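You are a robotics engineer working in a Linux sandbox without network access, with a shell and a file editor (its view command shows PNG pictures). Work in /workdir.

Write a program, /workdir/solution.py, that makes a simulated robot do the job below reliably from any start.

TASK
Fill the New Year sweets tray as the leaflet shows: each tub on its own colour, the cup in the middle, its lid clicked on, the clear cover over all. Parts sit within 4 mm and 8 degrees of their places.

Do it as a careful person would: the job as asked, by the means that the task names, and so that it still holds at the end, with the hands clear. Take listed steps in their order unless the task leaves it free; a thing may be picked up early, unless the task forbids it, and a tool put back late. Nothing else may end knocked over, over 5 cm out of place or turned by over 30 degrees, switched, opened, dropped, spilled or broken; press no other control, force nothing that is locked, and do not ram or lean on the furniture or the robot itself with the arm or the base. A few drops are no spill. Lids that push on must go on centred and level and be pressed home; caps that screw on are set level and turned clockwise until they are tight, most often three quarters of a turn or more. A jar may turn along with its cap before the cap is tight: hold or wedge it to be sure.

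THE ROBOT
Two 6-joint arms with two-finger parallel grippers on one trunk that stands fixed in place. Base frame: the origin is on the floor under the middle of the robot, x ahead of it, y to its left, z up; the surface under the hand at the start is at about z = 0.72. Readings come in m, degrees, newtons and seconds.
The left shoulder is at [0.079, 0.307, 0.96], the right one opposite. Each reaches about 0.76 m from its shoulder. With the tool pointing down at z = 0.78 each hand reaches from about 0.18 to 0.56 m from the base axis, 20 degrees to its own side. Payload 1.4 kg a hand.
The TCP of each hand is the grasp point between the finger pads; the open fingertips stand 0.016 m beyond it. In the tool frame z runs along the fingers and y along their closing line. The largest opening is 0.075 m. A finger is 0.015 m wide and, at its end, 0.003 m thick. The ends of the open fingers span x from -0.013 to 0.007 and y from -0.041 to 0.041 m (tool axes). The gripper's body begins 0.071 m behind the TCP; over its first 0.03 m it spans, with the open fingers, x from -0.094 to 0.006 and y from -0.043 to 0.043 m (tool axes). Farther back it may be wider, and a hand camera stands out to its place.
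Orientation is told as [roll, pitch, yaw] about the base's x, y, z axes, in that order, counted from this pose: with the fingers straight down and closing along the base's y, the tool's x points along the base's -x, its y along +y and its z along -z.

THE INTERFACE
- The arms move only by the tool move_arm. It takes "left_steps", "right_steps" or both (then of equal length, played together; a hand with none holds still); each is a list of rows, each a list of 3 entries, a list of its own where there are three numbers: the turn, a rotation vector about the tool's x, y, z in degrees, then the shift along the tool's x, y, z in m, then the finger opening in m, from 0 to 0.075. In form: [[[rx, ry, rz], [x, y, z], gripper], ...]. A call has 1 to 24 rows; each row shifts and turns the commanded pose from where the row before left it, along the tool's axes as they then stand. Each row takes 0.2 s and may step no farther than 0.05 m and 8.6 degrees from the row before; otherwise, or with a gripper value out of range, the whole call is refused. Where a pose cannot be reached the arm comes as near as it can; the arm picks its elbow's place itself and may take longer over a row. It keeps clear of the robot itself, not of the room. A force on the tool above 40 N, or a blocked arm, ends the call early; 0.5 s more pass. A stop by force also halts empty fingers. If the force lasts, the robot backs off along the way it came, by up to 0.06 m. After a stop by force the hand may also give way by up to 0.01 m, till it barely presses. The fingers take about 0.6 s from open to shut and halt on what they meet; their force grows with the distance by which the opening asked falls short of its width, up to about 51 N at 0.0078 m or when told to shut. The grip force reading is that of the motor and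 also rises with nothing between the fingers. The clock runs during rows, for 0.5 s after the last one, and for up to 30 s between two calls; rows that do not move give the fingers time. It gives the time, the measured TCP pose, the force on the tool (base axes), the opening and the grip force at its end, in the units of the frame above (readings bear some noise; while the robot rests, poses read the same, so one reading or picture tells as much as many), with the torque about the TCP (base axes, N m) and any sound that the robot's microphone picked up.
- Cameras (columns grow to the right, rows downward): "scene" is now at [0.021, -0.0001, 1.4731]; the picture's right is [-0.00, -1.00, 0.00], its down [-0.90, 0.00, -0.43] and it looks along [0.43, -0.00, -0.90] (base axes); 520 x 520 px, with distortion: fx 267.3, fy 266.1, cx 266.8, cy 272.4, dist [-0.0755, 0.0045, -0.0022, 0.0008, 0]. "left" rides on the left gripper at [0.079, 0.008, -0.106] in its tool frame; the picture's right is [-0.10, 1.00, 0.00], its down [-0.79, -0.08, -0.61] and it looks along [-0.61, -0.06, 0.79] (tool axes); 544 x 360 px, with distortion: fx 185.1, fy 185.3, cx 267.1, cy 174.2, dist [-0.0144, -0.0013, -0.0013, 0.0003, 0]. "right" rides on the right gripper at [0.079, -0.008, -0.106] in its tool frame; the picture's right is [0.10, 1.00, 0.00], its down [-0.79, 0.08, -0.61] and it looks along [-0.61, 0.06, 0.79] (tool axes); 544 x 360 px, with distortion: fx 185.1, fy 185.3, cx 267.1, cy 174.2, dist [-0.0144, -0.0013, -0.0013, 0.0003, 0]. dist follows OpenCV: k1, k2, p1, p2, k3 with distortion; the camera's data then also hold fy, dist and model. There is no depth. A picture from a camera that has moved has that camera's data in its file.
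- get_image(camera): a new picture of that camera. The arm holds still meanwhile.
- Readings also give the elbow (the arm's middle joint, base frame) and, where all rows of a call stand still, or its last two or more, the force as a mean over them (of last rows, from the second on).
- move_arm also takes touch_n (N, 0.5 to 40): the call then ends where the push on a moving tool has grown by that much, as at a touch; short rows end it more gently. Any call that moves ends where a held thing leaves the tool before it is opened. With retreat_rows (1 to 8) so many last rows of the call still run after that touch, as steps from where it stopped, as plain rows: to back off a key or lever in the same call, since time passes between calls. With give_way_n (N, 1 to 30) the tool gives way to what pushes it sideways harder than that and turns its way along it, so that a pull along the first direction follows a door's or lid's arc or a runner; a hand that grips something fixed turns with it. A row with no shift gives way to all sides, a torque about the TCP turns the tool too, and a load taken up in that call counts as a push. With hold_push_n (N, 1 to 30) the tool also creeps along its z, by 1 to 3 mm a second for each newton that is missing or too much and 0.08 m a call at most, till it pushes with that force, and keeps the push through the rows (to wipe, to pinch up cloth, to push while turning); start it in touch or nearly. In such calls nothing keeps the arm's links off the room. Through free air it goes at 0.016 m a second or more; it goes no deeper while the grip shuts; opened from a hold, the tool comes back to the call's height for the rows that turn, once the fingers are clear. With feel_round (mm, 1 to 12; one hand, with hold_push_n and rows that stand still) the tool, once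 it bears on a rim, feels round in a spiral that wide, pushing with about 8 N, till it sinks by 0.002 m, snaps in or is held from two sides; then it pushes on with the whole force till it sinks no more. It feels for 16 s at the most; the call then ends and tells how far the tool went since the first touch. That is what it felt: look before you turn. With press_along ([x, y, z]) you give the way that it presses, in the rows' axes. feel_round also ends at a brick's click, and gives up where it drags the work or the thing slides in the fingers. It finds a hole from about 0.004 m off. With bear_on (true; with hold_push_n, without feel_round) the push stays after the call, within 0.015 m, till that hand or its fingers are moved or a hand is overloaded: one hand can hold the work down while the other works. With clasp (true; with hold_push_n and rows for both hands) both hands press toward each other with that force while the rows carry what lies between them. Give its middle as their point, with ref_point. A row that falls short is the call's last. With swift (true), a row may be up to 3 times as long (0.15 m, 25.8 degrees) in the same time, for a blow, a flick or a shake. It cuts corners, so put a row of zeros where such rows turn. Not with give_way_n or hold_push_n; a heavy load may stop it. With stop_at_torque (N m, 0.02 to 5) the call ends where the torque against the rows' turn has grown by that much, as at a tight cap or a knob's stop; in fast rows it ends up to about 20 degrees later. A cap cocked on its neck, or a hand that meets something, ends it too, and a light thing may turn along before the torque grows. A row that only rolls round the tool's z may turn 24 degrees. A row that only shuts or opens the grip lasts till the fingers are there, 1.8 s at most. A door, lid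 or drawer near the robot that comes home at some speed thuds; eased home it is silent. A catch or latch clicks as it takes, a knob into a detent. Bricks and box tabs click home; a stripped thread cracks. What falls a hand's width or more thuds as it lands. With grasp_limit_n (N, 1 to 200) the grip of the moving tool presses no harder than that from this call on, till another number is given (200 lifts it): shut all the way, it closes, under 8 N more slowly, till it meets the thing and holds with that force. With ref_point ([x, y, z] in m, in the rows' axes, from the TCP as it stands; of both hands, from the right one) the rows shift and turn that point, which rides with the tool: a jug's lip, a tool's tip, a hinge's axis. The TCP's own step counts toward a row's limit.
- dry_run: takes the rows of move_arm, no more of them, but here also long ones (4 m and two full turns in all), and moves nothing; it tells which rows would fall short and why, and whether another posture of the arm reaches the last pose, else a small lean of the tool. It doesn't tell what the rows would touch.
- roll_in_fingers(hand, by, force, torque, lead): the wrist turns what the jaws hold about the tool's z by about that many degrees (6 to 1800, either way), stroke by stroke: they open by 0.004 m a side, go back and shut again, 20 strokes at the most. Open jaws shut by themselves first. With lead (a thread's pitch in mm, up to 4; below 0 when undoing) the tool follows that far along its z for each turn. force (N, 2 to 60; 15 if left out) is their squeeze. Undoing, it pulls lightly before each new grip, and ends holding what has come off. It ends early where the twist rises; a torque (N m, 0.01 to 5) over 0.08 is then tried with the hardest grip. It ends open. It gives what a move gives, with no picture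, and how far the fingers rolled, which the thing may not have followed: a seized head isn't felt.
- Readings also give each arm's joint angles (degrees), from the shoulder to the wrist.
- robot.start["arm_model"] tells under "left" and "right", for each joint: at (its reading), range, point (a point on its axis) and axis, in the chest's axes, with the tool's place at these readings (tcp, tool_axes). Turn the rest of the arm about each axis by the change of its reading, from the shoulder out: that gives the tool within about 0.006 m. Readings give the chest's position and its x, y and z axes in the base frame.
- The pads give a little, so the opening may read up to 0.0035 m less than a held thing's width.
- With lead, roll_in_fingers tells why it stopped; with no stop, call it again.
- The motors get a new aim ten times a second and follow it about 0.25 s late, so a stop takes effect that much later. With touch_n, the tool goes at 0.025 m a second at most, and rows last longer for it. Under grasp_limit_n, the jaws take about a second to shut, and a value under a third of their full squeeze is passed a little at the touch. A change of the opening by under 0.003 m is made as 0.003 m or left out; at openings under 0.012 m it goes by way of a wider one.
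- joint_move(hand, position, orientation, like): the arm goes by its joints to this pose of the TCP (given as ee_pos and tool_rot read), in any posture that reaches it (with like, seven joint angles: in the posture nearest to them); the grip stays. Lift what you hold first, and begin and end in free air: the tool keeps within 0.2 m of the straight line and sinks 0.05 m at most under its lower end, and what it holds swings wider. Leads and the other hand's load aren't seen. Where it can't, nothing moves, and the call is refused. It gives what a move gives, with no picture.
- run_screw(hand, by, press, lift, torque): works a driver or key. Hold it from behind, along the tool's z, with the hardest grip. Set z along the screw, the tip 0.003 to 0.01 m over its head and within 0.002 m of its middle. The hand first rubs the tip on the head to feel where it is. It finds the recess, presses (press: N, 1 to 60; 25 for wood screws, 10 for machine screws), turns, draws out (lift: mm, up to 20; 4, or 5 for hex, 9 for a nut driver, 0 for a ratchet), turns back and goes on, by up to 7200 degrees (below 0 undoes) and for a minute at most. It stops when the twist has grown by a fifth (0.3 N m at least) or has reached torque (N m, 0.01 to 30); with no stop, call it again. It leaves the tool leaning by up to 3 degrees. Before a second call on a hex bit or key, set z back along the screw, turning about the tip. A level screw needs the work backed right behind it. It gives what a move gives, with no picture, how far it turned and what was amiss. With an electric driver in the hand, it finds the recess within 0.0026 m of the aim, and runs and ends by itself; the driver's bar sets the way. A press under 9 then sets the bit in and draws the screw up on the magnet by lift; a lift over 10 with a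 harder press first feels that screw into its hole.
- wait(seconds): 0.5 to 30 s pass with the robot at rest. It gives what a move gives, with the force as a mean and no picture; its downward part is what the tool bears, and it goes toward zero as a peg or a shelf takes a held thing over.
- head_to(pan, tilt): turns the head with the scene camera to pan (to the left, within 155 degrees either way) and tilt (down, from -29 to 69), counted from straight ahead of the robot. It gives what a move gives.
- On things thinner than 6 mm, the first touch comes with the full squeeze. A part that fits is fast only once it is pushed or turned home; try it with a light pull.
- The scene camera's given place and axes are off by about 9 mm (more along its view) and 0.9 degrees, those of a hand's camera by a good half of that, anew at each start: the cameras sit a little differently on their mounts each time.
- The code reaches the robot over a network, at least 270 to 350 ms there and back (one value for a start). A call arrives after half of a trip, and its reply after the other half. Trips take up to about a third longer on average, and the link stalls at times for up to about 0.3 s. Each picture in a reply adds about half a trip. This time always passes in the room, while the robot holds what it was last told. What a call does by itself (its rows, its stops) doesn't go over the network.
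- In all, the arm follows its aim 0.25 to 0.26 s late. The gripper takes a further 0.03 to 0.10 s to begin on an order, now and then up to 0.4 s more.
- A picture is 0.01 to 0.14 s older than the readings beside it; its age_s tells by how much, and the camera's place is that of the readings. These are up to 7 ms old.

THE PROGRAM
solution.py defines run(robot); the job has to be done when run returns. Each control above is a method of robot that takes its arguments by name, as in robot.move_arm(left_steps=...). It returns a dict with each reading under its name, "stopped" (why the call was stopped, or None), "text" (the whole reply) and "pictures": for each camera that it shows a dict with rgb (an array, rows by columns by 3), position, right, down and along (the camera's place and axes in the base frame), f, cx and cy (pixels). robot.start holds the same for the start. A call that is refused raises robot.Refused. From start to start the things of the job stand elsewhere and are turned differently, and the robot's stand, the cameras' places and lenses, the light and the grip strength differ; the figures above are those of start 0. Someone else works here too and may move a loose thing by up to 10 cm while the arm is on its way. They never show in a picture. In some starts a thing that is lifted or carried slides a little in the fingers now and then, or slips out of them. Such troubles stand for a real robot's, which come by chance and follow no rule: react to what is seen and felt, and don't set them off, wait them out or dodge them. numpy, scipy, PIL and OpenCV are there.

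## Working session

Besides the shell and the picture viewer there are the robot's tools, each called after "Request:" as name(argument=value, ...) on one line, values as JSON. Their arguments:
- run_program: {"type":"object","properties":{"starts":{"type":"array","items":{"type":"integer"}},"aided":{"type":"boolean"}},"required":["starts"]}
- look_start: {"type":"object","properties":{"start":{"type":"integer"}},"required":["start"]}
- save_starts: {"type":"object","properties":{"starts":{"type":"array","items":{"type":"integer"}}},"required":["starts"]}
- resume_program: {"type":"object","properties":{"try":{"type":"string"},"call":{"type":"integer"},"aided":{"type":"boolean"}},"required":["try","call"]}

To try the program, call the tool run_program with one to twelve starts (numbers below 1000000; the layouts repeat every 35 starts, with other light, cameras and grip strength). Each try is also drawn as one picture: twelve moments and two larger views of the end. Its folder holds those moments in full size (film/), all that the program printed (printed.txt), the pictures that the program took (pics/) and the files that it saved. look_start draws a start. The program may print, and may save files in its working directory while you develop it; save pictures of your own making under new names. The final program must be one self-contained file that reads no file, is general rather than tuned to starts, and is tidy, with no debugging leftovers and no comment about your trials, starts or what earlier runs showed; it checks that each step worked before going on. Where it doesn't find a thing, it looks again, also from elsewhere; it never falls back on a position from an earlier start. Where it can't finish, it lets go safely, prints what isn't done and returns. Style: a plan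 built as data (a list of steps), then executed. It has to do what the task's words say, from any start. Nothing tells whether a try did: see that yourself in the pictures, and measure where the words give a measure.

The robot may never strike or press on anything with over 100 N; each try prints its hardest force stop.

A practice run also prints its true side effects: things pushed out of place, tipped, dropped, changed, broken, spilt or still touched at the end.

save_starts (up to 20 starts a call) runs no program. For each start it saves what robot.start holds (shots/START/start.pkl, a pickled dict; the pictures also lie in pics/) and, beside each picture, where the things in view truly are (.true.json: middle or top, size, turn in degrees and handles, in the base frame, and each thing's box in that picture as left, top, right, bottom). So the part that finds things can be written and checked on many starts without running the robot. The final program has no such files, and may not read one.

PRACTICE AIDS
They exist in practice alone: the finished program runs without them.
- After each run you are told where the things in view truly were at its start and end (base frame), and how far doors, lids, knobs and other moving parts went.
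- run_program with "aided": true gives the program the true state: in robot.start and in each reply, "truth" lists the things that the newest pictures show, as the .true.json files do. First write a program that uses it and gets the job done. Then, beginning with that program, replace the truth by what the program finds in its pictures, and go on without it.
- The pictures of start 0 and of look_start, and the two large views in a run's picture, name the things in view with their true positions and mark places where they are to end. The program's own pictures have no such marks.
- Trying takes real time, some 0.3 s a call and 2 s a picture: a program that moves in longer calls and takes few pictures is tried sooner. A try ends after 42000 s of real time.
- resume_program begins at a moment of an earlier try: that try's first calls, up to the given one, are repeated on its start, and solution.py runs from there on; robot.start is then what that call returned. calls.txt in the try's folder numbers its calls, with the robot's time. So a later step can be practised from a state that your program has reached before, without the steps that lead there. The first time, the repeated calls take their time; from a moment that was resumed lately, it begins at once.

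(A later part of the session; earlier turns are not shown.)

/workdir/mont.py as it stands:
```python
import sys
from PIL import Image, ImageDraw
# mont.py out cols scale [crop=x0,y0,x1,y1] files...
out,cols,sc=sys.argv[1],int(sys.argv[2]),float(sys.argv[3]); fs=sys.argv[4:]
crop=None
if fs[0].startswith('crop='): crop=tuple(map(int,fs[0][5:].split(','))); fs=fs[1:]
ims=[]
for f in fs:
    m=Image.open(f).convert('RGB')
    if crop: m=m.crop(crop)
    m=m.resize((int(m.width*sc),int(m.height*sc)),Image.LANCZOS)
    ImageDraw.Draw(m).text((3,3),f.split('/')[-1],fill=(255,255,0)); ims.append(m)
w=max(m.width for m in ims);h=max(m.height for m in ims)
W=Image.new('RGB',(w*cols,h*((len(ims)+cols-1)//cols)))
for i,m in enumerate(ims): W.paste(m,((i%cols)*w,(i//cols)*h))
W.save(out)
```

View /workdir/v/a.png

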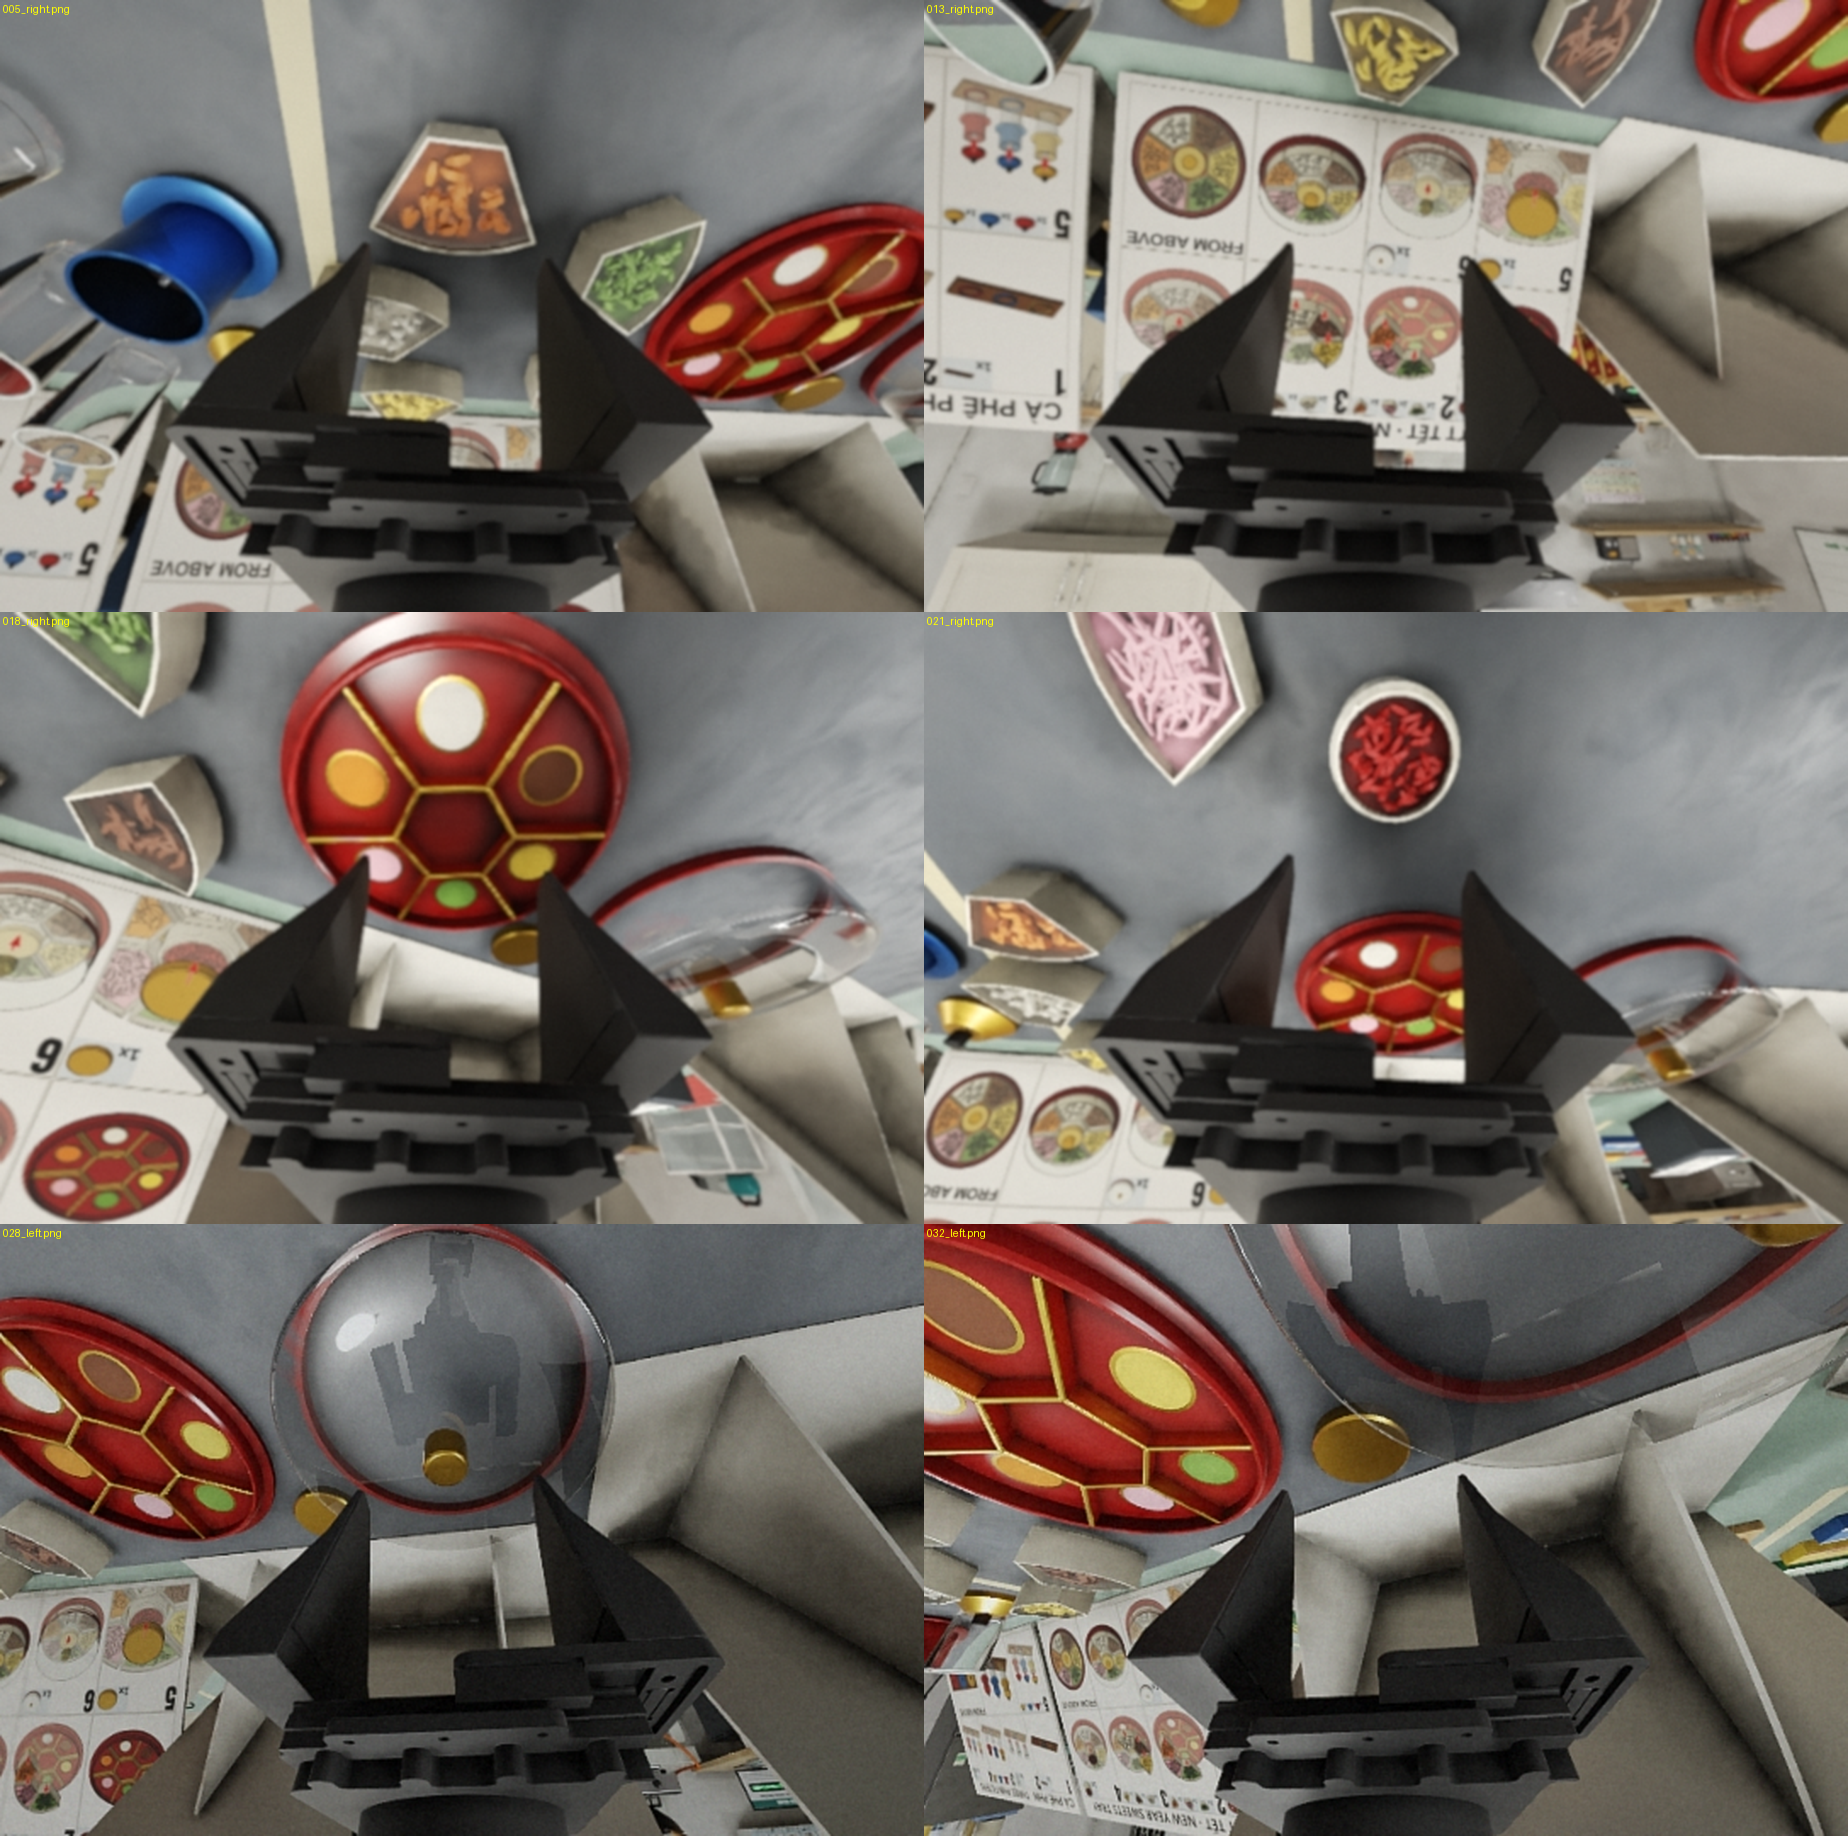

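```bash
cd /workdir; cat > kin.py <<'E'
import numpy as np, json, pickle
from scipy.spatial.transform import Rotation as Rot
R0=np.diag([-1.,1,-1])
SIDE={'left':1,'right':-1}
def Rz(a): return Rot.from_euler('z',a,degrees=True).as_matrix()
def Ry(a): return Rot.from_euler('y',a,degrees=True).as_matrix()
def Rx(a): return Rot.from_euler('x',a,degrees=True).as_matrix()
def toolR(yaw,lean=0,cant=0): return Rz(yaw)@Rx(cant)@Ry(-lean)@R0
L1,L2,OFF,L3,L4,LX=0.264,0.2523,13.77,0.074,0.166,0.045
def ik(h,p,R):
    W=p-L4*R[:,2]-LX*R[:,0]
    d=W-np.array([0.06,0.3*SIDE[h],0.96]); az=np.arctan2(d[1],d[0])
    e=np.array([np.cos(az),np.sin(az),0]); n=np.array([-np.sin(az),np.cos(az),0])
    z=R[:,2]; lat=z@n; u=z-lat*n; u/=np.linalg.norm(u)
    pitch=np.degrees(np.arctan2(u@e,u[2]))%360
    a=d@e-0.02-L3*(u@e); b=d[2]-L3*u[2]; D=np.hypot(a,b)
    c=np.clip((D*D-L1*L1-L2*L2)/(2*L1*L2),-1,1); el=np.arccos(c)
    j2=np.degrees(np.arctan2(a,b)-np.arctan2(L2*np.sin(el),L1+L2*np.cos(el)))
    j4=np.degrees(el)+OFF; j5=pitch-j2-j4
    ax=np.cross(n,u)
    j7=np.degrees(np.arctan2(R[:,1]@ax,R[:,0]@ax))
    s=-SIDE[h]
    return np.array([s*np.degrees(az),j2,j4,j5,90+s*np.degrees(np.arcsin(lat)),-s*j7]),D
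def truth(s):
    T={}
    for c in ['scene','left','right']:
        for t in json.load(open(f'/workdir/shots/{s}/pics/000_{c}.true.json'))['things']: T[t['name']]=t
    return T
if __name__=='__main__':
    for s in range(0,35,3):
        d=pickle.load(open(f'shots/{s}/start.pkl','rb'))
        print(s,[(c,p['rgb'].shape[:2],p['f'],p['fy'],p['cx'],p['cy'],p['dist'][:2].tolist()) for c,p in d['pictures'].items() if c!='left'])
        if s<7:
          for h in SIDE:
            R=Rot.from_euler('xyz',d[h+'_tool_rot'],degrees=True).as_matrix()@R0
            p=np.array(d[h+'_ee_pos']);pc=d['pictures'][h]
            print('  ',np.round(ik(h,p,R)[0],1),d[h+'_joint angles'],np.round(R.T@(pc['position']-p),4),np.round(R.T@pc['along'],3))
E
python3 kin.py
```

```text
0 [('scene', (520, 520), 267.3, 266.1, 266.8, 272.4, [-0.0755, 0.0045]), ('right', (360, 544), 185.1, 185.3, 267.1, 174.2, [-0.0144, -0.0013])]
   [-21.9   6.9 108.5  64.7  89.1 -21.9] [-22.0, 6.7, 0.0, 108.6, 64.8, 90.9, -22.0] [ 0.0793  0.0093 -0.1062] [-0.609 -0.061  0.791]
   [ 6.8 20.4 91.1 68.8 90.3  6.9] [6.9, 20.2, 0.0, 91.2, 68.8, 89.7, 6.9] [ 0.0804 -0.0081 -0.1067] [-0.608  0.059  0.791]
3 [('scene', (520, 520), 266.1, 265.0, 266.8, 272.4, [-0.0755, 0.0045]), ('right', (360, 544), 185.1, 185.3, 267.1, 174.2, [-0.0144, -0.0013])]
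   [15.6 13.1 94.1 72.9 90.3 15.6] [15.6, 12.9, 0.0, 94.2, 73.0, 89.7, 15.6] [ 0.0793  0.0096 -0.1063] [-0.609 -0.062  0.791]
   [-29.4   5.8 104.1  70.   89.2 -29.4] [-29.4, 5.7, 0.0, 104.1, 70.2, 90.8, -29.4] [ 0.0807 -0.0083 -0.107 ] [-0.608  0.058  0.791]
6 [('scene', (520, 520), 260.9, 259.8, 266.8, 272.4, [-0.0755, 0.0045]), ('right', (360, 544), 185.1, 185.3, 267.1, 174.2, [-0.0144, -0.0013])]
   [23.1 24.3 85.3 70.4 89.8 22.9] [23.1, 24.1, 0.0, 85.6, 70.3, 90.2, 23.0] [ 0.0796  0.0094 -0.1062] [-0.609 -0.059  0.791]
   [15.9 14.1 99.2 66.5 90.3 16. ] [15.9, 13.9, 0.0, 99.4, 66.5, 89.7, 16.0] [ 0.08   -0.0082 -0.1067] [-0.609  0.061  0.791]
9 [('scene', (520, 520), 275.6, 274.5, 266.8, 272.4, [-0.0755, 0.0045]), ('right', (360, 544), 185.1, 185.3, 267.1, 174.2, [-0.0144, -0.0013])]
12 [('scene', (520, 520), 299.1, 297.9, 266.8, 272.4, [-0.0755, 0.0045]), ('right', (360, 544), 185.1, 185.3, 267.1, 174.2, [-0.0144, -0.0013])]
15 [('scene', (520, 520), 288.0, 286.8, 266.8, 272.4, [-0.0755, 0.0045]), ('right', (360, 544), 185.1, 185.3, 267.1, 174.2, [-0.0144, -0.0013])]
18 [('scene', (520, 520), 303.2, 302.0, 266.8, 272.4, [-0.0755, 0.0045]), ('right', (360, 544), 185.1, 185.3, 267.1, 174.2, [-0.0144, -0.0013])]
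21 [('scene', (520, 520), 277.3, 276.1, 266.8, 272.4, [-0.0755, 0.0045]), ('right', (360, 544), 185.1, 185.3, 267.1, 174.2, [-0.0144, -0.0013])]
24 [('scene', (520, 520), 277.1, 276.0, 266.8, 272.4, [-0.0755, 0.0045]), ('right', (360, 544), 185.1, 185.3, 267.1, 174.2, [-0.0144, -0.0013])]
27 [('scene', (520, 520), 277.4, 276.2, 266.8, 272.4, [-0.0755, 0.0045]), ('right', (360, 544), 185.1, 185.3, 267.1, 174.2, [-0.0144, -0.0013])]
30 [('scene', (520, 520), 268.4, 267.3, 266.8, 272.4, [-0.0755, 0.0045]), ('right', (360, 544), 185.1, 185.3, 267.1, 174.2, [-0.0144, -0.0013])]
33 [('scene', (520, 520), 304.1, 302.8, 266.8, 272.4, [-0.0755, 0.0045]), ('right', (360, 544), 185.1, 185.3, 267.1, 174.2, [-0.0144, -0.0013])]
```

```bash
cd /workdir; sed -i 's/90+s\*np.degrees(np.arcsin(lat))/90-s*np.degrees(np.arcsin(lat))/' kin.py; cat > feas.py <<'E'
from kin import *
SL={'pumpkin seed tub':30,'coconut ribbon tub':-30,'candied kumquat tub':-90,'lotus seed tub':-150,'candied tamarind tub':150,'candied ginger tub':90}
def ok(h,p,R,Dm=0.508):
    for dz in (0,0.04):
        q,D=ik(h,p+[0,0,dz],R)
        if not(D<Dm and abs(q[3])<86 and abs(q[5])<114 and q[2]<170): return False
    return True
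def best(h,p,rad):
    for c in (0,3,6,9,12,15,20,25,30):
        o=[]
        for cs in {c,-c}:
            for fl in (90,-90):
                for l in sorted(range(-30,36,5),key=abs):
                    if ok(h,p,toolR(rad+fl,l,cs)): o.append((abs(l),l)); break
        if o: return f'{c}/{min(o)[1]}'
    return '--'
for s in range(35):
    T=truth(s); tr=T['lacquer sweets tray']; o=[]
    for n,a in SL.items():
        t=T[n]; p=np.array(t['centre'][:2]+[0.755]); a=a+tr['yaw']+90
        q=np.array([tr['centre'][0]+0.057*np.cos(np.radians(a)),tr['centre'][1]+0.057*np.sin(np.radians(a)),0.76])
        pk=[best(h,p,t['yaw']) for h in SIDE]; pl=[best(h,q,a) for h in SIDE]
        f=lambda v:min(v,key=lambda x:tuple(abs(int(k)) for k in x.split('/')) if x!='--' else (99,))
        g=lambda v:('LR'[v.index(f(v))]+f(v)) if not f(v).startswith('0/0') else '.'
        o.append(f"{n.replace('candied ','')[:4]} {g(pk)}>{g(pl)}")
    print(s,tr['centre'][:2],' | '.join(o))
E
time python3 feas.py
```

```text
0 [0.46, -0.02] pump .>L0/15 | coco .>R0/10 | kumq .>. | lotu .>. | tama R0/5>. | ging .>.
1 [0.46, 0.08] pump .>L0/5 | coco .>. | kumq .>L0/5 | lotu .>. | tama .>. | ging .>.
2 [0.51, 0.13] pump R0/-5>L0/10 | coco .>L3/0 | kumq .>L0/10 | lotu .>. | tama R3/35>. | ging R6/0>.
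3 [0.469, 0.094] pump .>L0/5 | coco .>. | kumq .>L0/5 | lotu .>. | tama R3/0>. | ging .>.
4 [0.46, 0.13] pump .>. | coco .>. | kumq .>. | lotu .>. | tama R0/10>. | ging R0/15>.
5 [0.51, -0.07] pump .>L0/35 | coco .>R0/20 | kumq .>R0/5 | lotu .>. | tama R12/0>. | ging R6/0>R0/15
6 [0.46, -0.02] pump .>L0/15 | coco .>R0/10 | kumq .>. | lotu .>. | tama .>. | ging .>.
7 [0.46, 0.03] pump .>L0/10 | coco .>R0/20 | kumq .>R0/5 | lotu .>. | tama .>. | ging .>.
8 [0.56, -0.07] pump .>R20/0 | coco .>R0/35 | kumq .>R0/15 | lotu R6/0>. | tama .>R0/15 | ging .>L0/30
9 [0.51, -0.07] pump .>L0/35 | coco .>R0/20 | kumq .>R0/5 | lotu .>. | tama R6/-10>. | ging R3/-20>R0/15
10 [0.503, 0.097] pump .>L0/15 | coco .>R0/35 | kumq .>L0/10 | lotu .>. | tama R9/0>. | ging R3/-25>.
11 [0.46, 0.03] pump .>L0/10 | coco .>R0/20 | kumq .>R0/5 | lotu .>. | tama .>. | ging R0/10>.
12 [0.46, 0.13] pump .>. | coco .>. | kumq .>. | lotu .>. | tama R0/-10>. | ging R0/5>.
13 [0.56, -0.07] pump .>R20/0 | coco .>R0/35 | kumq .>R0/15 | lotu .>. | tama .>R0/15 | ging R15/-10>L0/30
14 [0.46, -0.02] pump .>L0/15 | coco .>R0/10 | kumq .>. | lotu .>. | tama .>. | ging .>.
15 [0.46, 0.13] pump .>. | coco .>. | kumq .>. | lotu .>. | tama R0/-20>. | ging .>.
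16 [0.564, 0.118] pump R0/-30>L0/30 | coco .>L15/30 | kumq .>L0/25 | lotu .>L0/10 | tama R30/0>. | ging R25/0>L0/10
17 [0.46, 0.13] pump .>. | coco .>. | kumq .>. | lotu .>. | tama R0/-5>. | ging .>.
18 [0.515, 0.045] pump R0/5>L0/25 | coco .>R0/30 | kumq .>R0/15 | lotu .>. | tama .>. | ging R3/0>L0/10
19 [0.46, 0.08] pump .>L0/5 | coco .>. | kumq .>L0/5 | lotu .>. | tama R0/-5>. | ging .>.
20 [0.52, 0.073] pump .>L0/20 | coco .>R3/35 | kumq .>L0/20 | lotu .>L0/5 | tama R6/-25>. | ging R0/-15>L0/5
21 [0.451, -0.072] pump .>. | coco .>. | kumq .>. | lotu .>. | tama .>. | ging .>.
22 [0.51, 0.08] pump .>L0/15 | coco .>R0/35 | kumq .>L0/15 | lotu R0/5>. | tama R15/0>. | ging R6/25>.
23 [0.51, -0.07] pump .>L0/35 | coco .>R0/20 | kumq .>R0/5 | lotu .>. | tama .>. | ging R9/0>R0/15
24 [0.46, 0.08] pump .>L0/5 | coco .>. | kumq .>L0/5 | lotu .>. | tama R0/15>. | ging .>.
25 [0.46, -0.02] pump .>L0/15 | coco .>R0/10 | kumq .>. | lotu .>. | tama .>. | ging .>.
26 [0.46, 0.08] pump .>L0/5 | coco .>. | kumq .>L0/5 | lotu .>. | tama .>. | ging .>.
27 [0.51, 0.08] pump .>L0/15 | coco .>R0/35 | kumq .>L0/15 | lotu R0/15>. | tama R15/0>. | ging .>.
28 [0.51, 0.03] pump R0/-10>L0/25 | coco .>R0/30 | kumq .>R0/15 | lotu .>. | tama .>. | ging R9/0>L0/5
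29 [0.51, -0.02] pump .>L0/30 | coco .>R0/25 | kumq .>R0/10 | lotu .>. | tama R6/0>. | ging R6/-5>L0/15
30 [0.474, 0.017] pump .>L0/15 | coco .>R0/20 | kumq .>R0/5 | lotu .>. | tama R0/5>. | ging .>.
31 [0.46, 0.08] pump .>L0/5 | coco .>. | kumq .>L0/5 | lotu .>. | tama .>. | ging .>.
32 [0.46, 0.08] pump .>L0/5 | coco .>. | kumq .>L0/5 | lotu .>. | tama .>. | ging .>.
33 [0.51, 0.13] pump R0/10>L0/10 | coco .>L3/0 | kumq .>L0/10 | lotu .>. | tama R12/35>. | ging R9/0>.
34 [0.46, -0.07] pump .>. | coco .>R0/5 | kumq .>. | lotu .>. | tama .>. | ging .>R0/5
real	0m7.146s
user	0m7.267s
sys	0m0.024s
```

```bash
cd /workdir; cat > explib.py <<'E'
import numpy as np, os, sys, pickle
sys.path.insert(0,'/workdir')
from kin import *
def pose(r,h):
    return np.array(r[h+'_ee_pos']), Rot.from_euler('xyz',r[h+'_tool_rot'],degrees=True).as_matrix()@R0
class Arm:
    def __init__(s,robot,h):
        s.robot=robot;s.h=h;s.r=robot.start;s.p,s.R=pose(s.r,h);s.g=s.r[h+'_opening'];s.g=min(s.g,0.075)
    def go(s,p,R=None,g=None,step=0.03,ang=7,hold=0,**kw):
        p=np.array(p,float);R=s.R if R is None else R
        if g is not None: s.g=g
        rv=Rot.from_matrix(s.R.T@R).as_rotvec()
        n=int(max(1,np.ceil(np.linalg.norm(p-s.p)/step),np.ceil(np.degrees(np.linalg.norm(rv))/ang)))
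        out=[];Q=s.R
        for i in range(n):
            out.append([np.degrees(rv/n).tolist(),(Q.T@(p-s.p)/n).tolist(),s.g]);Q=Q@Rot.from_rotvec(rv/n).as_matrix()
        out+=[[[0,0,0],[0,0,0],s.g]]*hold
        s.p,s.R=p,R
        for i in range(0,len(out),24):
            s.r=s.robot.move_arm(**{s.h+'_steps':out[i:i+24]},**kw)
            if s.r['stopped']:
                print('STOP',s.r['stopped']); s.p,s.R=pose(s.r,s.h); break
        return s.r
    def say(s,tag=''):
        h=s.h;r=s.r
        print(tag,'cmd',np.round(s.p,4),'at',r[h+'_ee_pos'],r[h+'_tool_rot'],'F',r[h+'_contact_force'],'g',r[h+'_opening'],r[h+'_grip_force'],{k:v for k,v in r.items() if 'sound' in k or 'heard' in k})
LOG=[]
def snap(robot,cam,arm=None,tag=''):
    r=robot.get_image(camera=cam)
    LOG.append(dict(cam=cam,pic=r['pictures'][cam],truth=r.get('truth'),tag=tag,reading={k:v for k,v in arm.r.items() if k not in('pictures','truth','text')} if arm else None,cmd=(arm.p,arm.R) if arm else None))
    return r
def save(): pickle.dump(LOG,open('log.pkl','wb'))
def tr(r,name):
    for t in r['truth']:
        if name in t['name']: return t
E
cat > solution.py <<'E'
import sys; sys.path.insert(0,'/workdir')
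from explib import *
def run(robot):
    L,Rr=Arm(robot,'left'),Arm(robot,'right')
    rng=np.random.default_rng(1)
    tray=np.array(tr(robot.start,'lacquer')['centre'])
    park={'left':[0.20,0.36,0.95],'right':[0.20,-0.42,0.95]}
    for A in (L,Rr): A.go(park[A.h],toolR(0))
    snap(robot,'scene',tag='park')
    for A in (Rr,L):
        A.go([0.28,tray[1]+0.08*SIDE[A.h],0.90],toolR(0))
        for g in (0.075,0.06,0.045,0.03,0.015,0.0,0.075):
            A.go(A.p,g=g,hold=3); snap(robot,A.h,A,'open')
        n=0
        while n<28:
            yaw=rng.uniform(-110,110); lean=rng.uniform(-10,30); cant=rng.uniform(-8,8)
            R=toolR(yaw,lean,cant)
            z=rng.uniform(0.815,0.88)
            d=R@np.array([-0.61,0,0.79]); c0=R@np.array([0.079,0,-0.106])
            d=d+R@np.array([0.33,0,0.25]); t=(z+c0[2]-0.73)/-d[2]
            p=np.array([tray[0],tray[1],0.73])-t*d-c0+np.r_[rng.uniform(-0.03,0.03,2),0]
            q,D=ik(A.h,p,R)
            top=p+R@np.array([-0.045,0,-0.12])
            if D>0.5 or abs(q[3])>80 or abs(q[5])>105 or top[0]>tray[0]+0.02 or p[0]>tray[0]+0.06 or abs(p[1]-tray[1])>0.1: continue
            n+=1
            if np.degrees(Rot.from_matrix(A.R.T@R).magnitude())>80: A.go([tray[0]-0.08,tray[1],0.88],toolR(-15*SIDE[A.h]))
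            A.go(p,R,hold=2); snap(robot,A.h,A,'tray')
        A.go([0.3,tray[1],0.9],toolR(0)); A.go(park[A.h],toolR(0))
    # the grippers seen by each other
    Rr.go([0.30,-0.03,0.84],toolR(0))
    L.go([0.30,0.20,0.87],toolR(-90,20)); snap(robot,'left',L,'other')
    L.go([0.30,0.17,0.85],toolR(-90,25)); snap(robot,'left',L,'other')
    Rr.go([0.30,-0.03,0.84],toolR(0),g=0,hold=3); snap(robot,'left',L,'other')
    Rr.go([0.30,-0.03,0.84],toolR(90),g=0.075); snap(robot,'left',L,'other');snap(robot,'scene',Rr,'other')
    Rr.go([0.30,-0.06,0.84],toolR(-80),g=0.075) if 0 else None
    save()
E
```

```text
(no output)
```

Request:
run_program(starts=[1], aided=true)

```text
start 1: the program ran to its end; ended at 280 s after 171 calls; force stops 0; side effects: none; picture: runs/005_start1/film.png
truly, at the start (base frame, m): lacquer sweets tray middle [0.46, 0.08, 0.729], turned -90.0 degrees; candied kumquat tub middle [0.26, -0.193, 0.737], turned 121.0 degrees; coconut ribbon tub middle [0.251, -0.082, 0.737], turned -57.0 degrees; pumpkin seed tub middle [0.398, -0.084, 0.737], turned -119.0 degrees; candied ginger tub middle [0.565, -0.239, 0.737], turned -179.0 degrees; candied tamarind tub middle [0.5, -0.082, 0.737], turned 14.0 degrees; lotus seed tub middle [0.408, -0.212, 0.737], turned -161.0 degrees; melon seed cup middle [0.306, 0.078, 0.743], turned 34.0 degrees; clear tray cover middle [0.441, 0.328, 0.759], turned -91.0 degrees; gold cup lid middle [0.545, 0.198, 0.725], turned 180.0 degrees; blue phin cup middle [0.44, -0.33, 0.75], turned -90.0 degrees; small coffee glass middle [0.387, -0.41, 0.759], turned -90.0 degrees; gold phin lid middle [0.545, -0.33, 0.737], turned -90.0 degrees; small coffee glass middle [0.475, -0.415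, 0.759], turned -90.0 degrees; lantern leaflet middle [0.686, 0.22, 0.853], turned 90.0 degrees
truly, at the end (base frame, m): lacquer sweets tray middle [0.46, 0.08, 0.729], turned -90.0 degrees; candied kumquat tub middle [0.26, -0.193, 0.737], turned 121.0 degrees; coconut ribbon tub middle [0.251, -0.082, 0.737], turned -57.0 degrees; pumpkin seed tub middle [0.398, -0.084, 0.737], turned -119.0 degrees; candied ginger tub middle [0.565, -0.239, 0.737], turned -179.0 degrees; candied tamarind tub middle [0.5, -0.082, 0.737], turned 14.0 degrees; lotus seed tub middle [0.408, -0.212, 0.737], turned -161.0 degrees; melon seed cup middle [0.306, 0.078, 0.743], turned 34.0 degrees; clear tray cover middle [0.441, 0.328, 0.759], turned -91.0 degrees; gold cup lid middle [0.545, 0.198, 0.725], turned 180.0 degrees; lantern leaflet middle [0.686, 0.22, 0.853], turned 90.0 degrees
```

```bash
cd /workdir; P=runs/005_start1/pics; ls $P/*.png | tail -6; F=$(ls $P/*.png | tail -5); python3 mont.py v/a.png 2 1.6 $(echo $F | cut -d' ' -f1,2,3,4); python3 mont.py v/b.png 1 3.5 crop=60,110,470,370 $(ls $P/*scene.png | sed -n 2p)
```

```text
runs/005_start1/pics/191_left.png
runs/005_start1/pics/196_left.png
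runs/005_start1/pics/199_left.png
runs/005_start1/pics/201_left.png
runs/005_start1/pics/203_left.png
runs/005_start1/pics/204_scene.png
```

View /workdir/v/a.png

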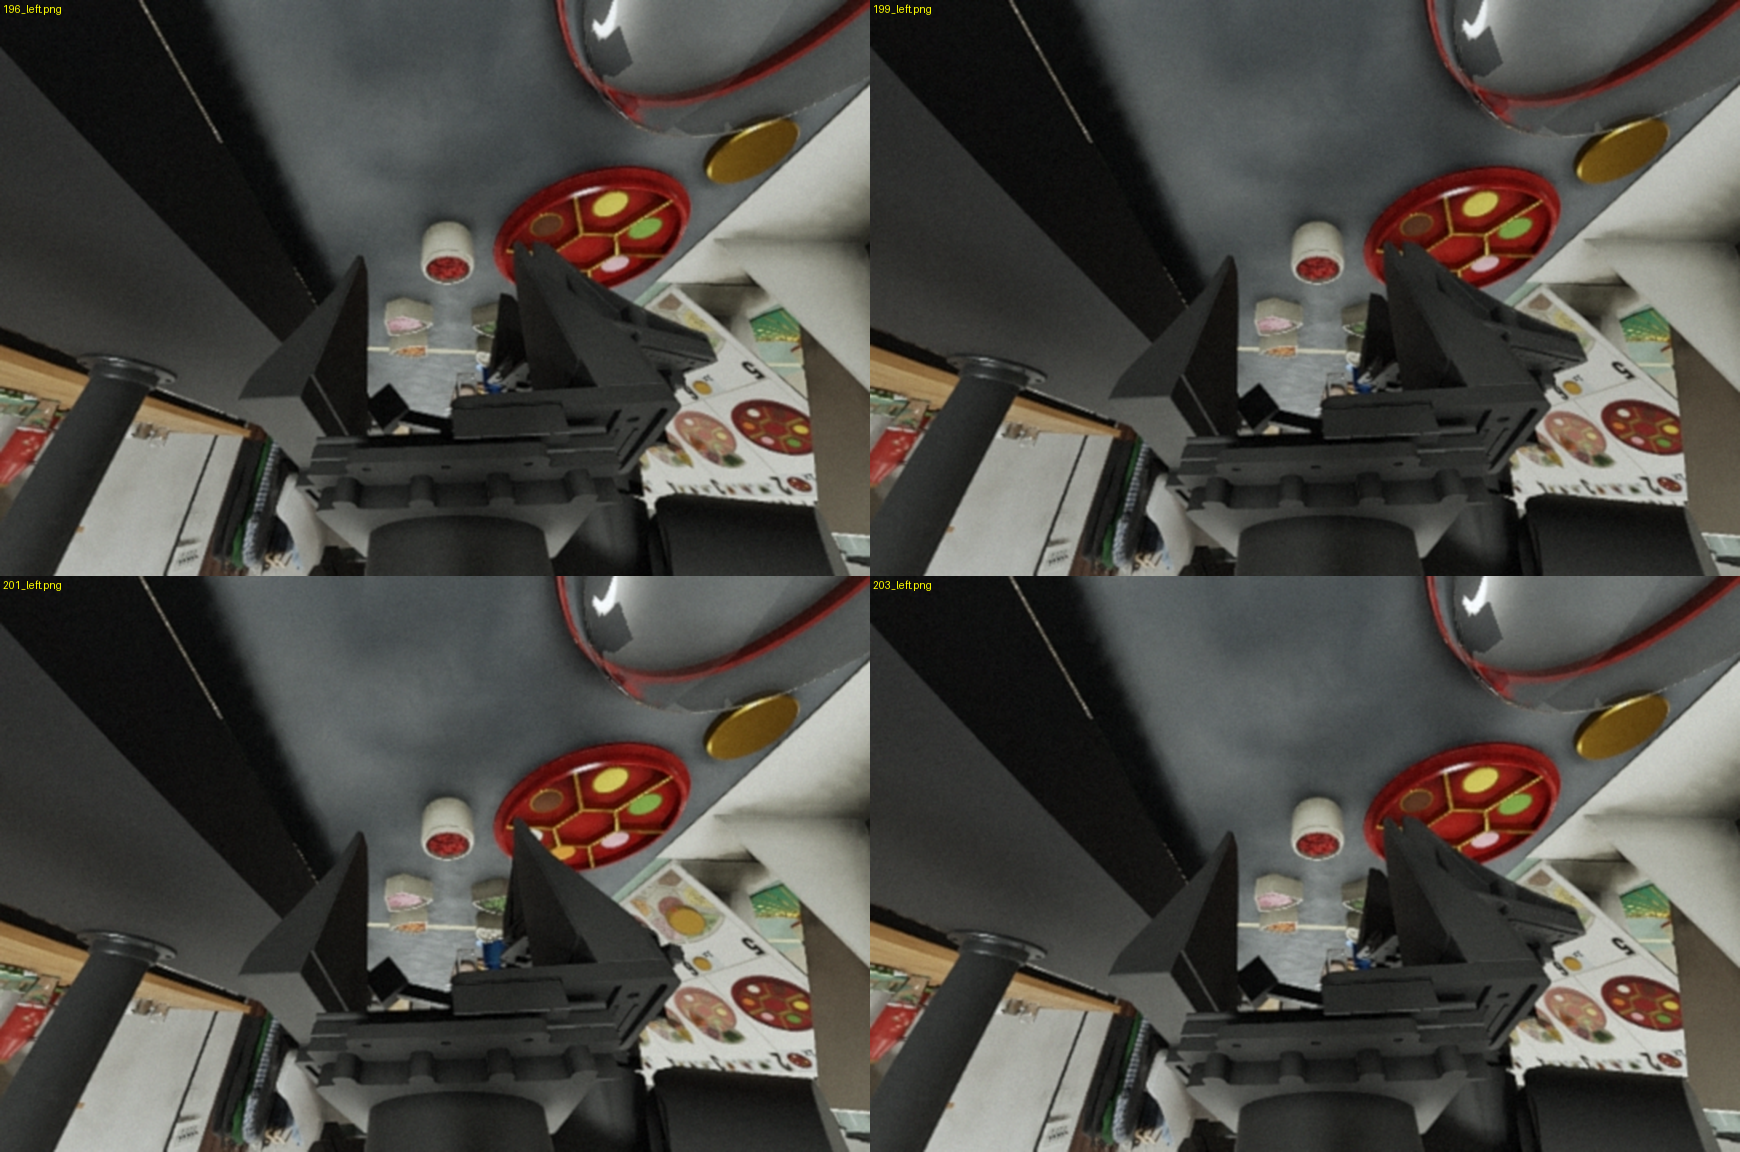

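View /workdir/v/b.png

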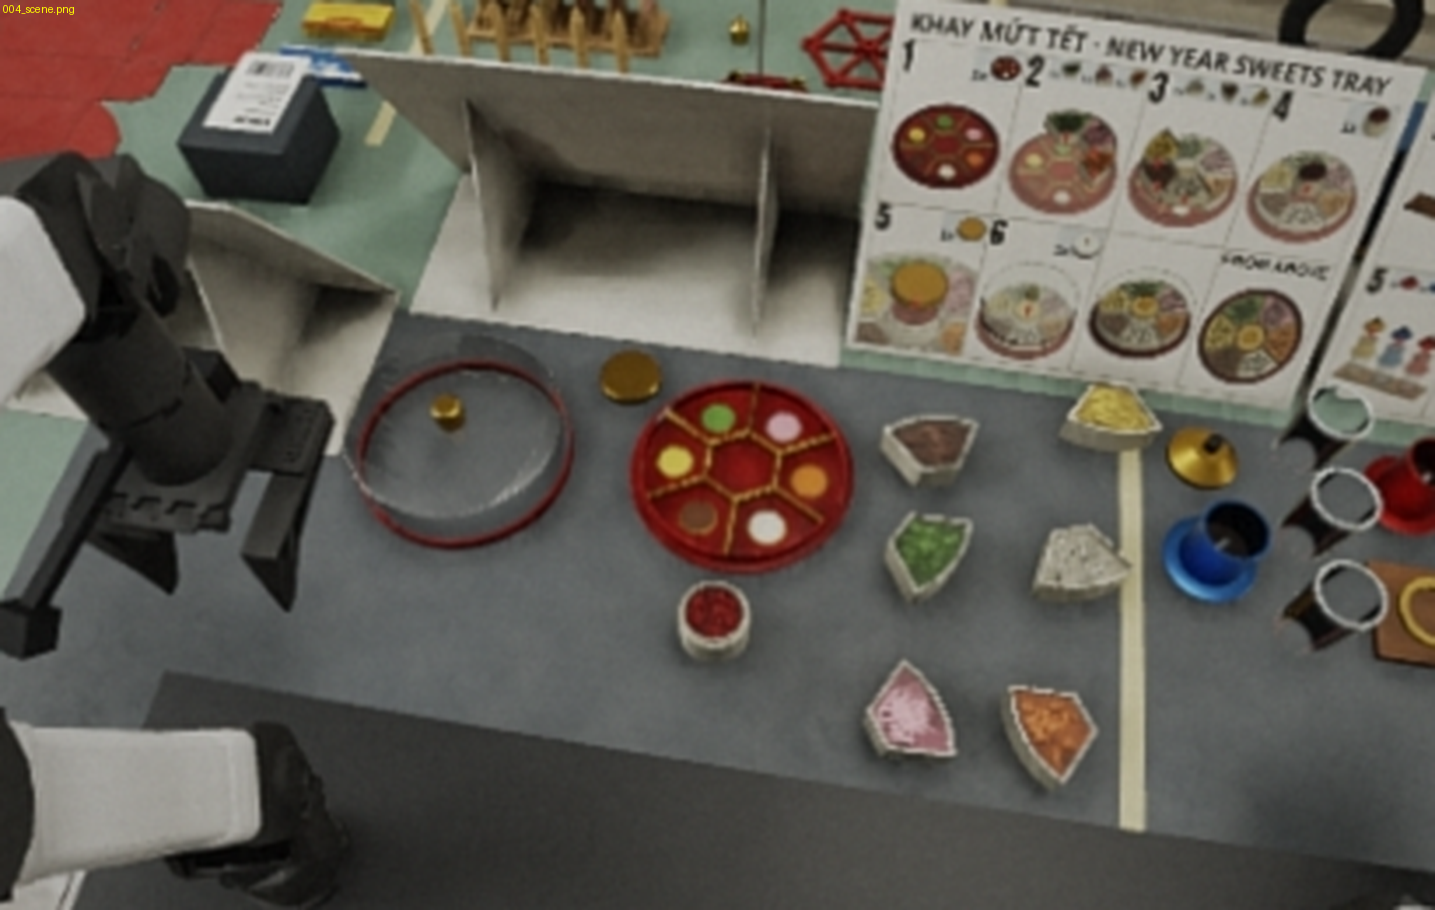

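```bash
cd /workdir; python3 -c "
import pickle,numpy as np
L=pickle.load(open('runs/005_start1/log.pkl','rb'))
for e in L[-5:]:
    r=e['reading'];print(e['cam'],e['cmd'][0],{k:v for k,v in r.items() if 'pos' in k or 'rot' in k or ('joint' not in k and 'left_' not in k and 'right_' not in k and 'chest' not in k and 'head' not in k)})
from PIL import Image
E=[e for e in L if e['tag']=='open']
for i,e in enumerate(E): Image.fromarray(e['pic']['rgb']).save(f'v/o{i}.png'); print(e['reading'][e['cam']+'_opening'])
"; python3 mont.py v/a.png 2 2.6 crop=90,120,440,360 v/o0.png v/o2.png v/o4.png v/o5.png
```

```text
left [0.3  0.2  0.87] {'stopped': None, 't': 272.8, 'left_ee_pos': [0.2933, 0.211, 0.8756], 'left_tool_rot': [-1.2, -18.5, -84.4], 'left hand out of reach, approached as far as the arm can': 'row 14 (row 14: the arm would meet the other arm; short by 0.01 m and 5.0 degrees)', 'right_ee_pos': [0.3643, 0.1219, 0.8134], 'right_tool_rot': [1.1, -9.8, -5.8], 'chest position': [-0.0001, 0.0, 0.96]}
left [0.3  0.17 0.85] {'stopped': None, 't': 274.4, 'left_ee_pos': [0.293, 0.2108, 0.8756], 'left_tool_rot': [-1.2, -18.5, -84.5], 'left hand out of reach, approached as far as the arm can': 'row 1 (row 1: the arm would meet the other arm; short by 0.018 m and 3.0 degrees)', 'right_ee_pos': [0.3643, 0.1219, 0.8133], 'right_tool_rot': [1.1, -9.8, -5.8], 'chest position': [-0.0001, 0.0, 0.96]}
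left [0.3  0.17 0.85] {'stopped': None, 't': 274.4, 'left_ee_pos': [0.293, 0.2108, 0.8756], 'left_tool_rot': [-1.2, -18.5, -84.5], 'left hand out of reach, approached as far as the arm can': 'row 1 (row 1: the arm would meet the other arm; short by 0.018 m and 3.0 degrees)', 'right_ee_pos': [0.3643, 0.1219, 0.8133], 'right_tool_rot': [1.1, -9.8, -5.8], 'chest position': [-0.0001, 0.0, 0.96]}
left [0.3  0.17 0.85] {'stopped': None, 't': 274.4, 'left_ee_pos': [0.293, 0.2108, 0.8756], 'left_tool_rot': [-1.2, -18.5, -84.5], 'left hand out of reach, approached as far as the arm can': 'row 1 (row 1: the arm would meet the other arm; short by 0.018 m and 3.0 degrees)', 'right_ee_pos': [0.3643, 0.1219, 0.8133], 'right_tool_rot': [1.1, -9.8, -5.8], 'chest position': [-0.0001, 0.0, 0.96]}
scene [ 0.3  -0.03  0.84] {'stopped': None, 't': 278.8, 'left_ee_pos': [0.293, 0.2108, 0.8756], 'left_tool_rot': [-1.2, -18.5, -84.5], 'right_ee_pos': [0.3636, 0.1217, 0.8112], 'right_tool_rot': [0.6, -9.9, -6.1], 'right hand out of reach, approached as far as the arm can': 'row 1 (row 1: the arm would meet the other arm; short by 0.001 m and 7.0 degrees)', 'chest position': [-0.0001, 0.0, 0.96]}
0.0751
0.06
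0.0449
0.0299
0.0151
0.0
0.0748
0.0751
0.06
0.0449
0.0299
0.0151
0.0
0.0751
```

View /workdir/v/a.png

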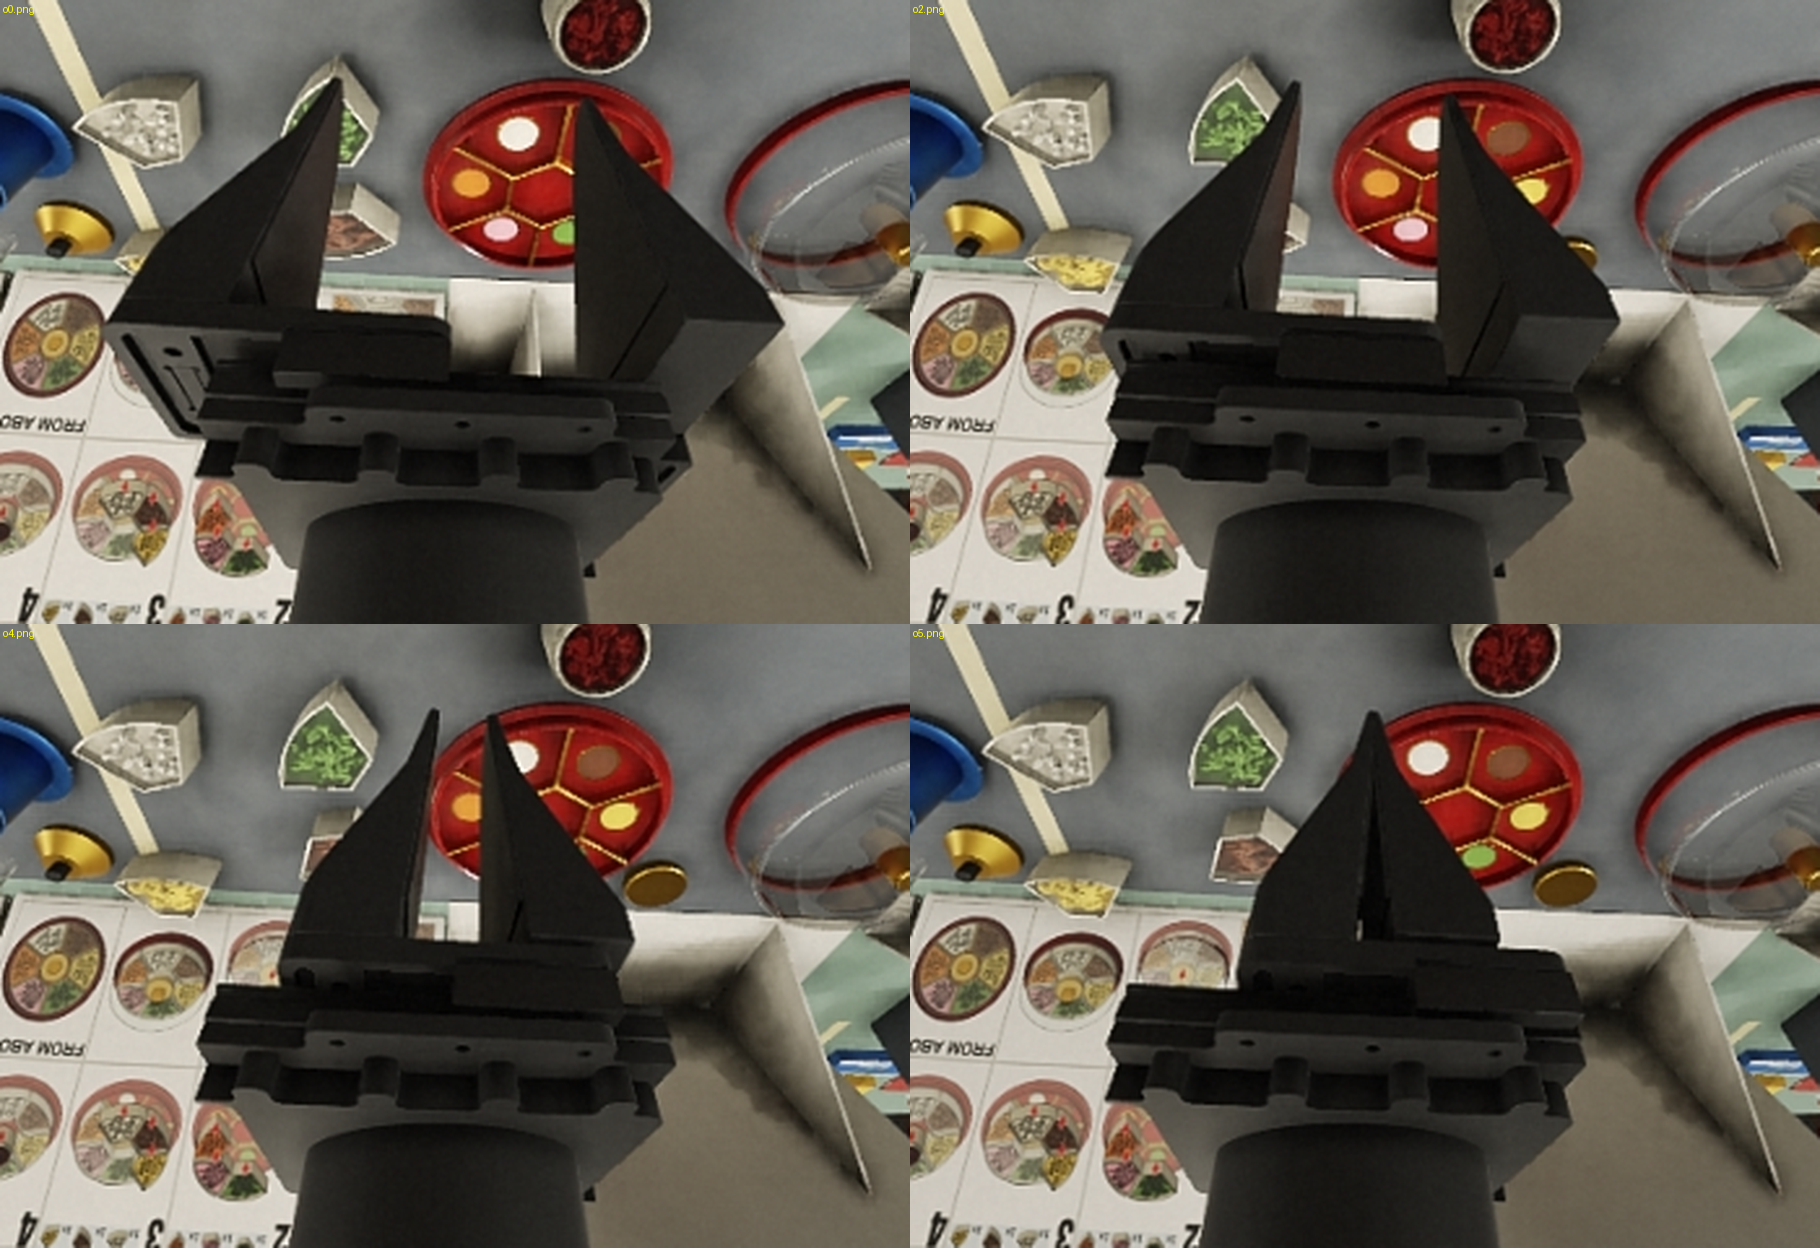

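```bash
cd /workdir; python3 -c "
import pickle,numpy as np
from explib import *
L=pickle.load(open('runs/005_start1/log.pkl','rb'))
from PIL import Image
k=0
for i,e in enumerate(L):
    r=e['reading']
    if e['tag']!='tray': continue
    p,R=pose(r,e['cam']); 
    x=[v for k,v in r.items() if 'reach' in k]
    if x or i<14: print(i,e['cam'],np.round((p-e['cmd'][0])*1000,1),np.round(np.degrees(Rot.from_matrix(R@e['cmd'][1].T).as_rotvec()),1),r[e['cam']+'_joint angles'],x)
    Image.fromarray(e['pic']['rgb']).save(f'v/t{i}.png')
"; python3 mont.py v/a.png 4 0.9 v/t{8,9,10,11,12,13,14,15,45,46,47,48}.png
```

```text
8 right [ 2.  -0.5  2.5] [ 0.5  0.  -0.4] [55.1, 48.7, 0.0, 58.9, 58.4, 115.1, 48.4] []
9 right [-1.8  0.6  3.4] [ 0.2 -0.4 -0.4] [37.0, 54.9, 0.0, 57.9, 46.7, 74.1, -31.1] []
10 right [-0.2  0.  -2.3] [-0.   0.1  0.4] [43.7, 48.4, 0.0, 69.4, 39.3, 96.3, 23.8] []
11 right [-0.6 -0.4  2.7] [ 0.2 -0.1  0.4] [47.6, 55.3, 0.0, 48.4, 63.0, 107.4, 43.3] []
12 right [ 24.  -15.3   2.3] [-0.4 -9.9 -6. ] [43.4, 52.7, 0.0, 65.1, 40.8, 90.9, -46.8] []
13 right [15.9 -7.6 -7.4] [-0.1 -9.5 -5.5] [49.3, 30.0, 0.0, 99.7, 18.3, 109.1, 15.6] []
```

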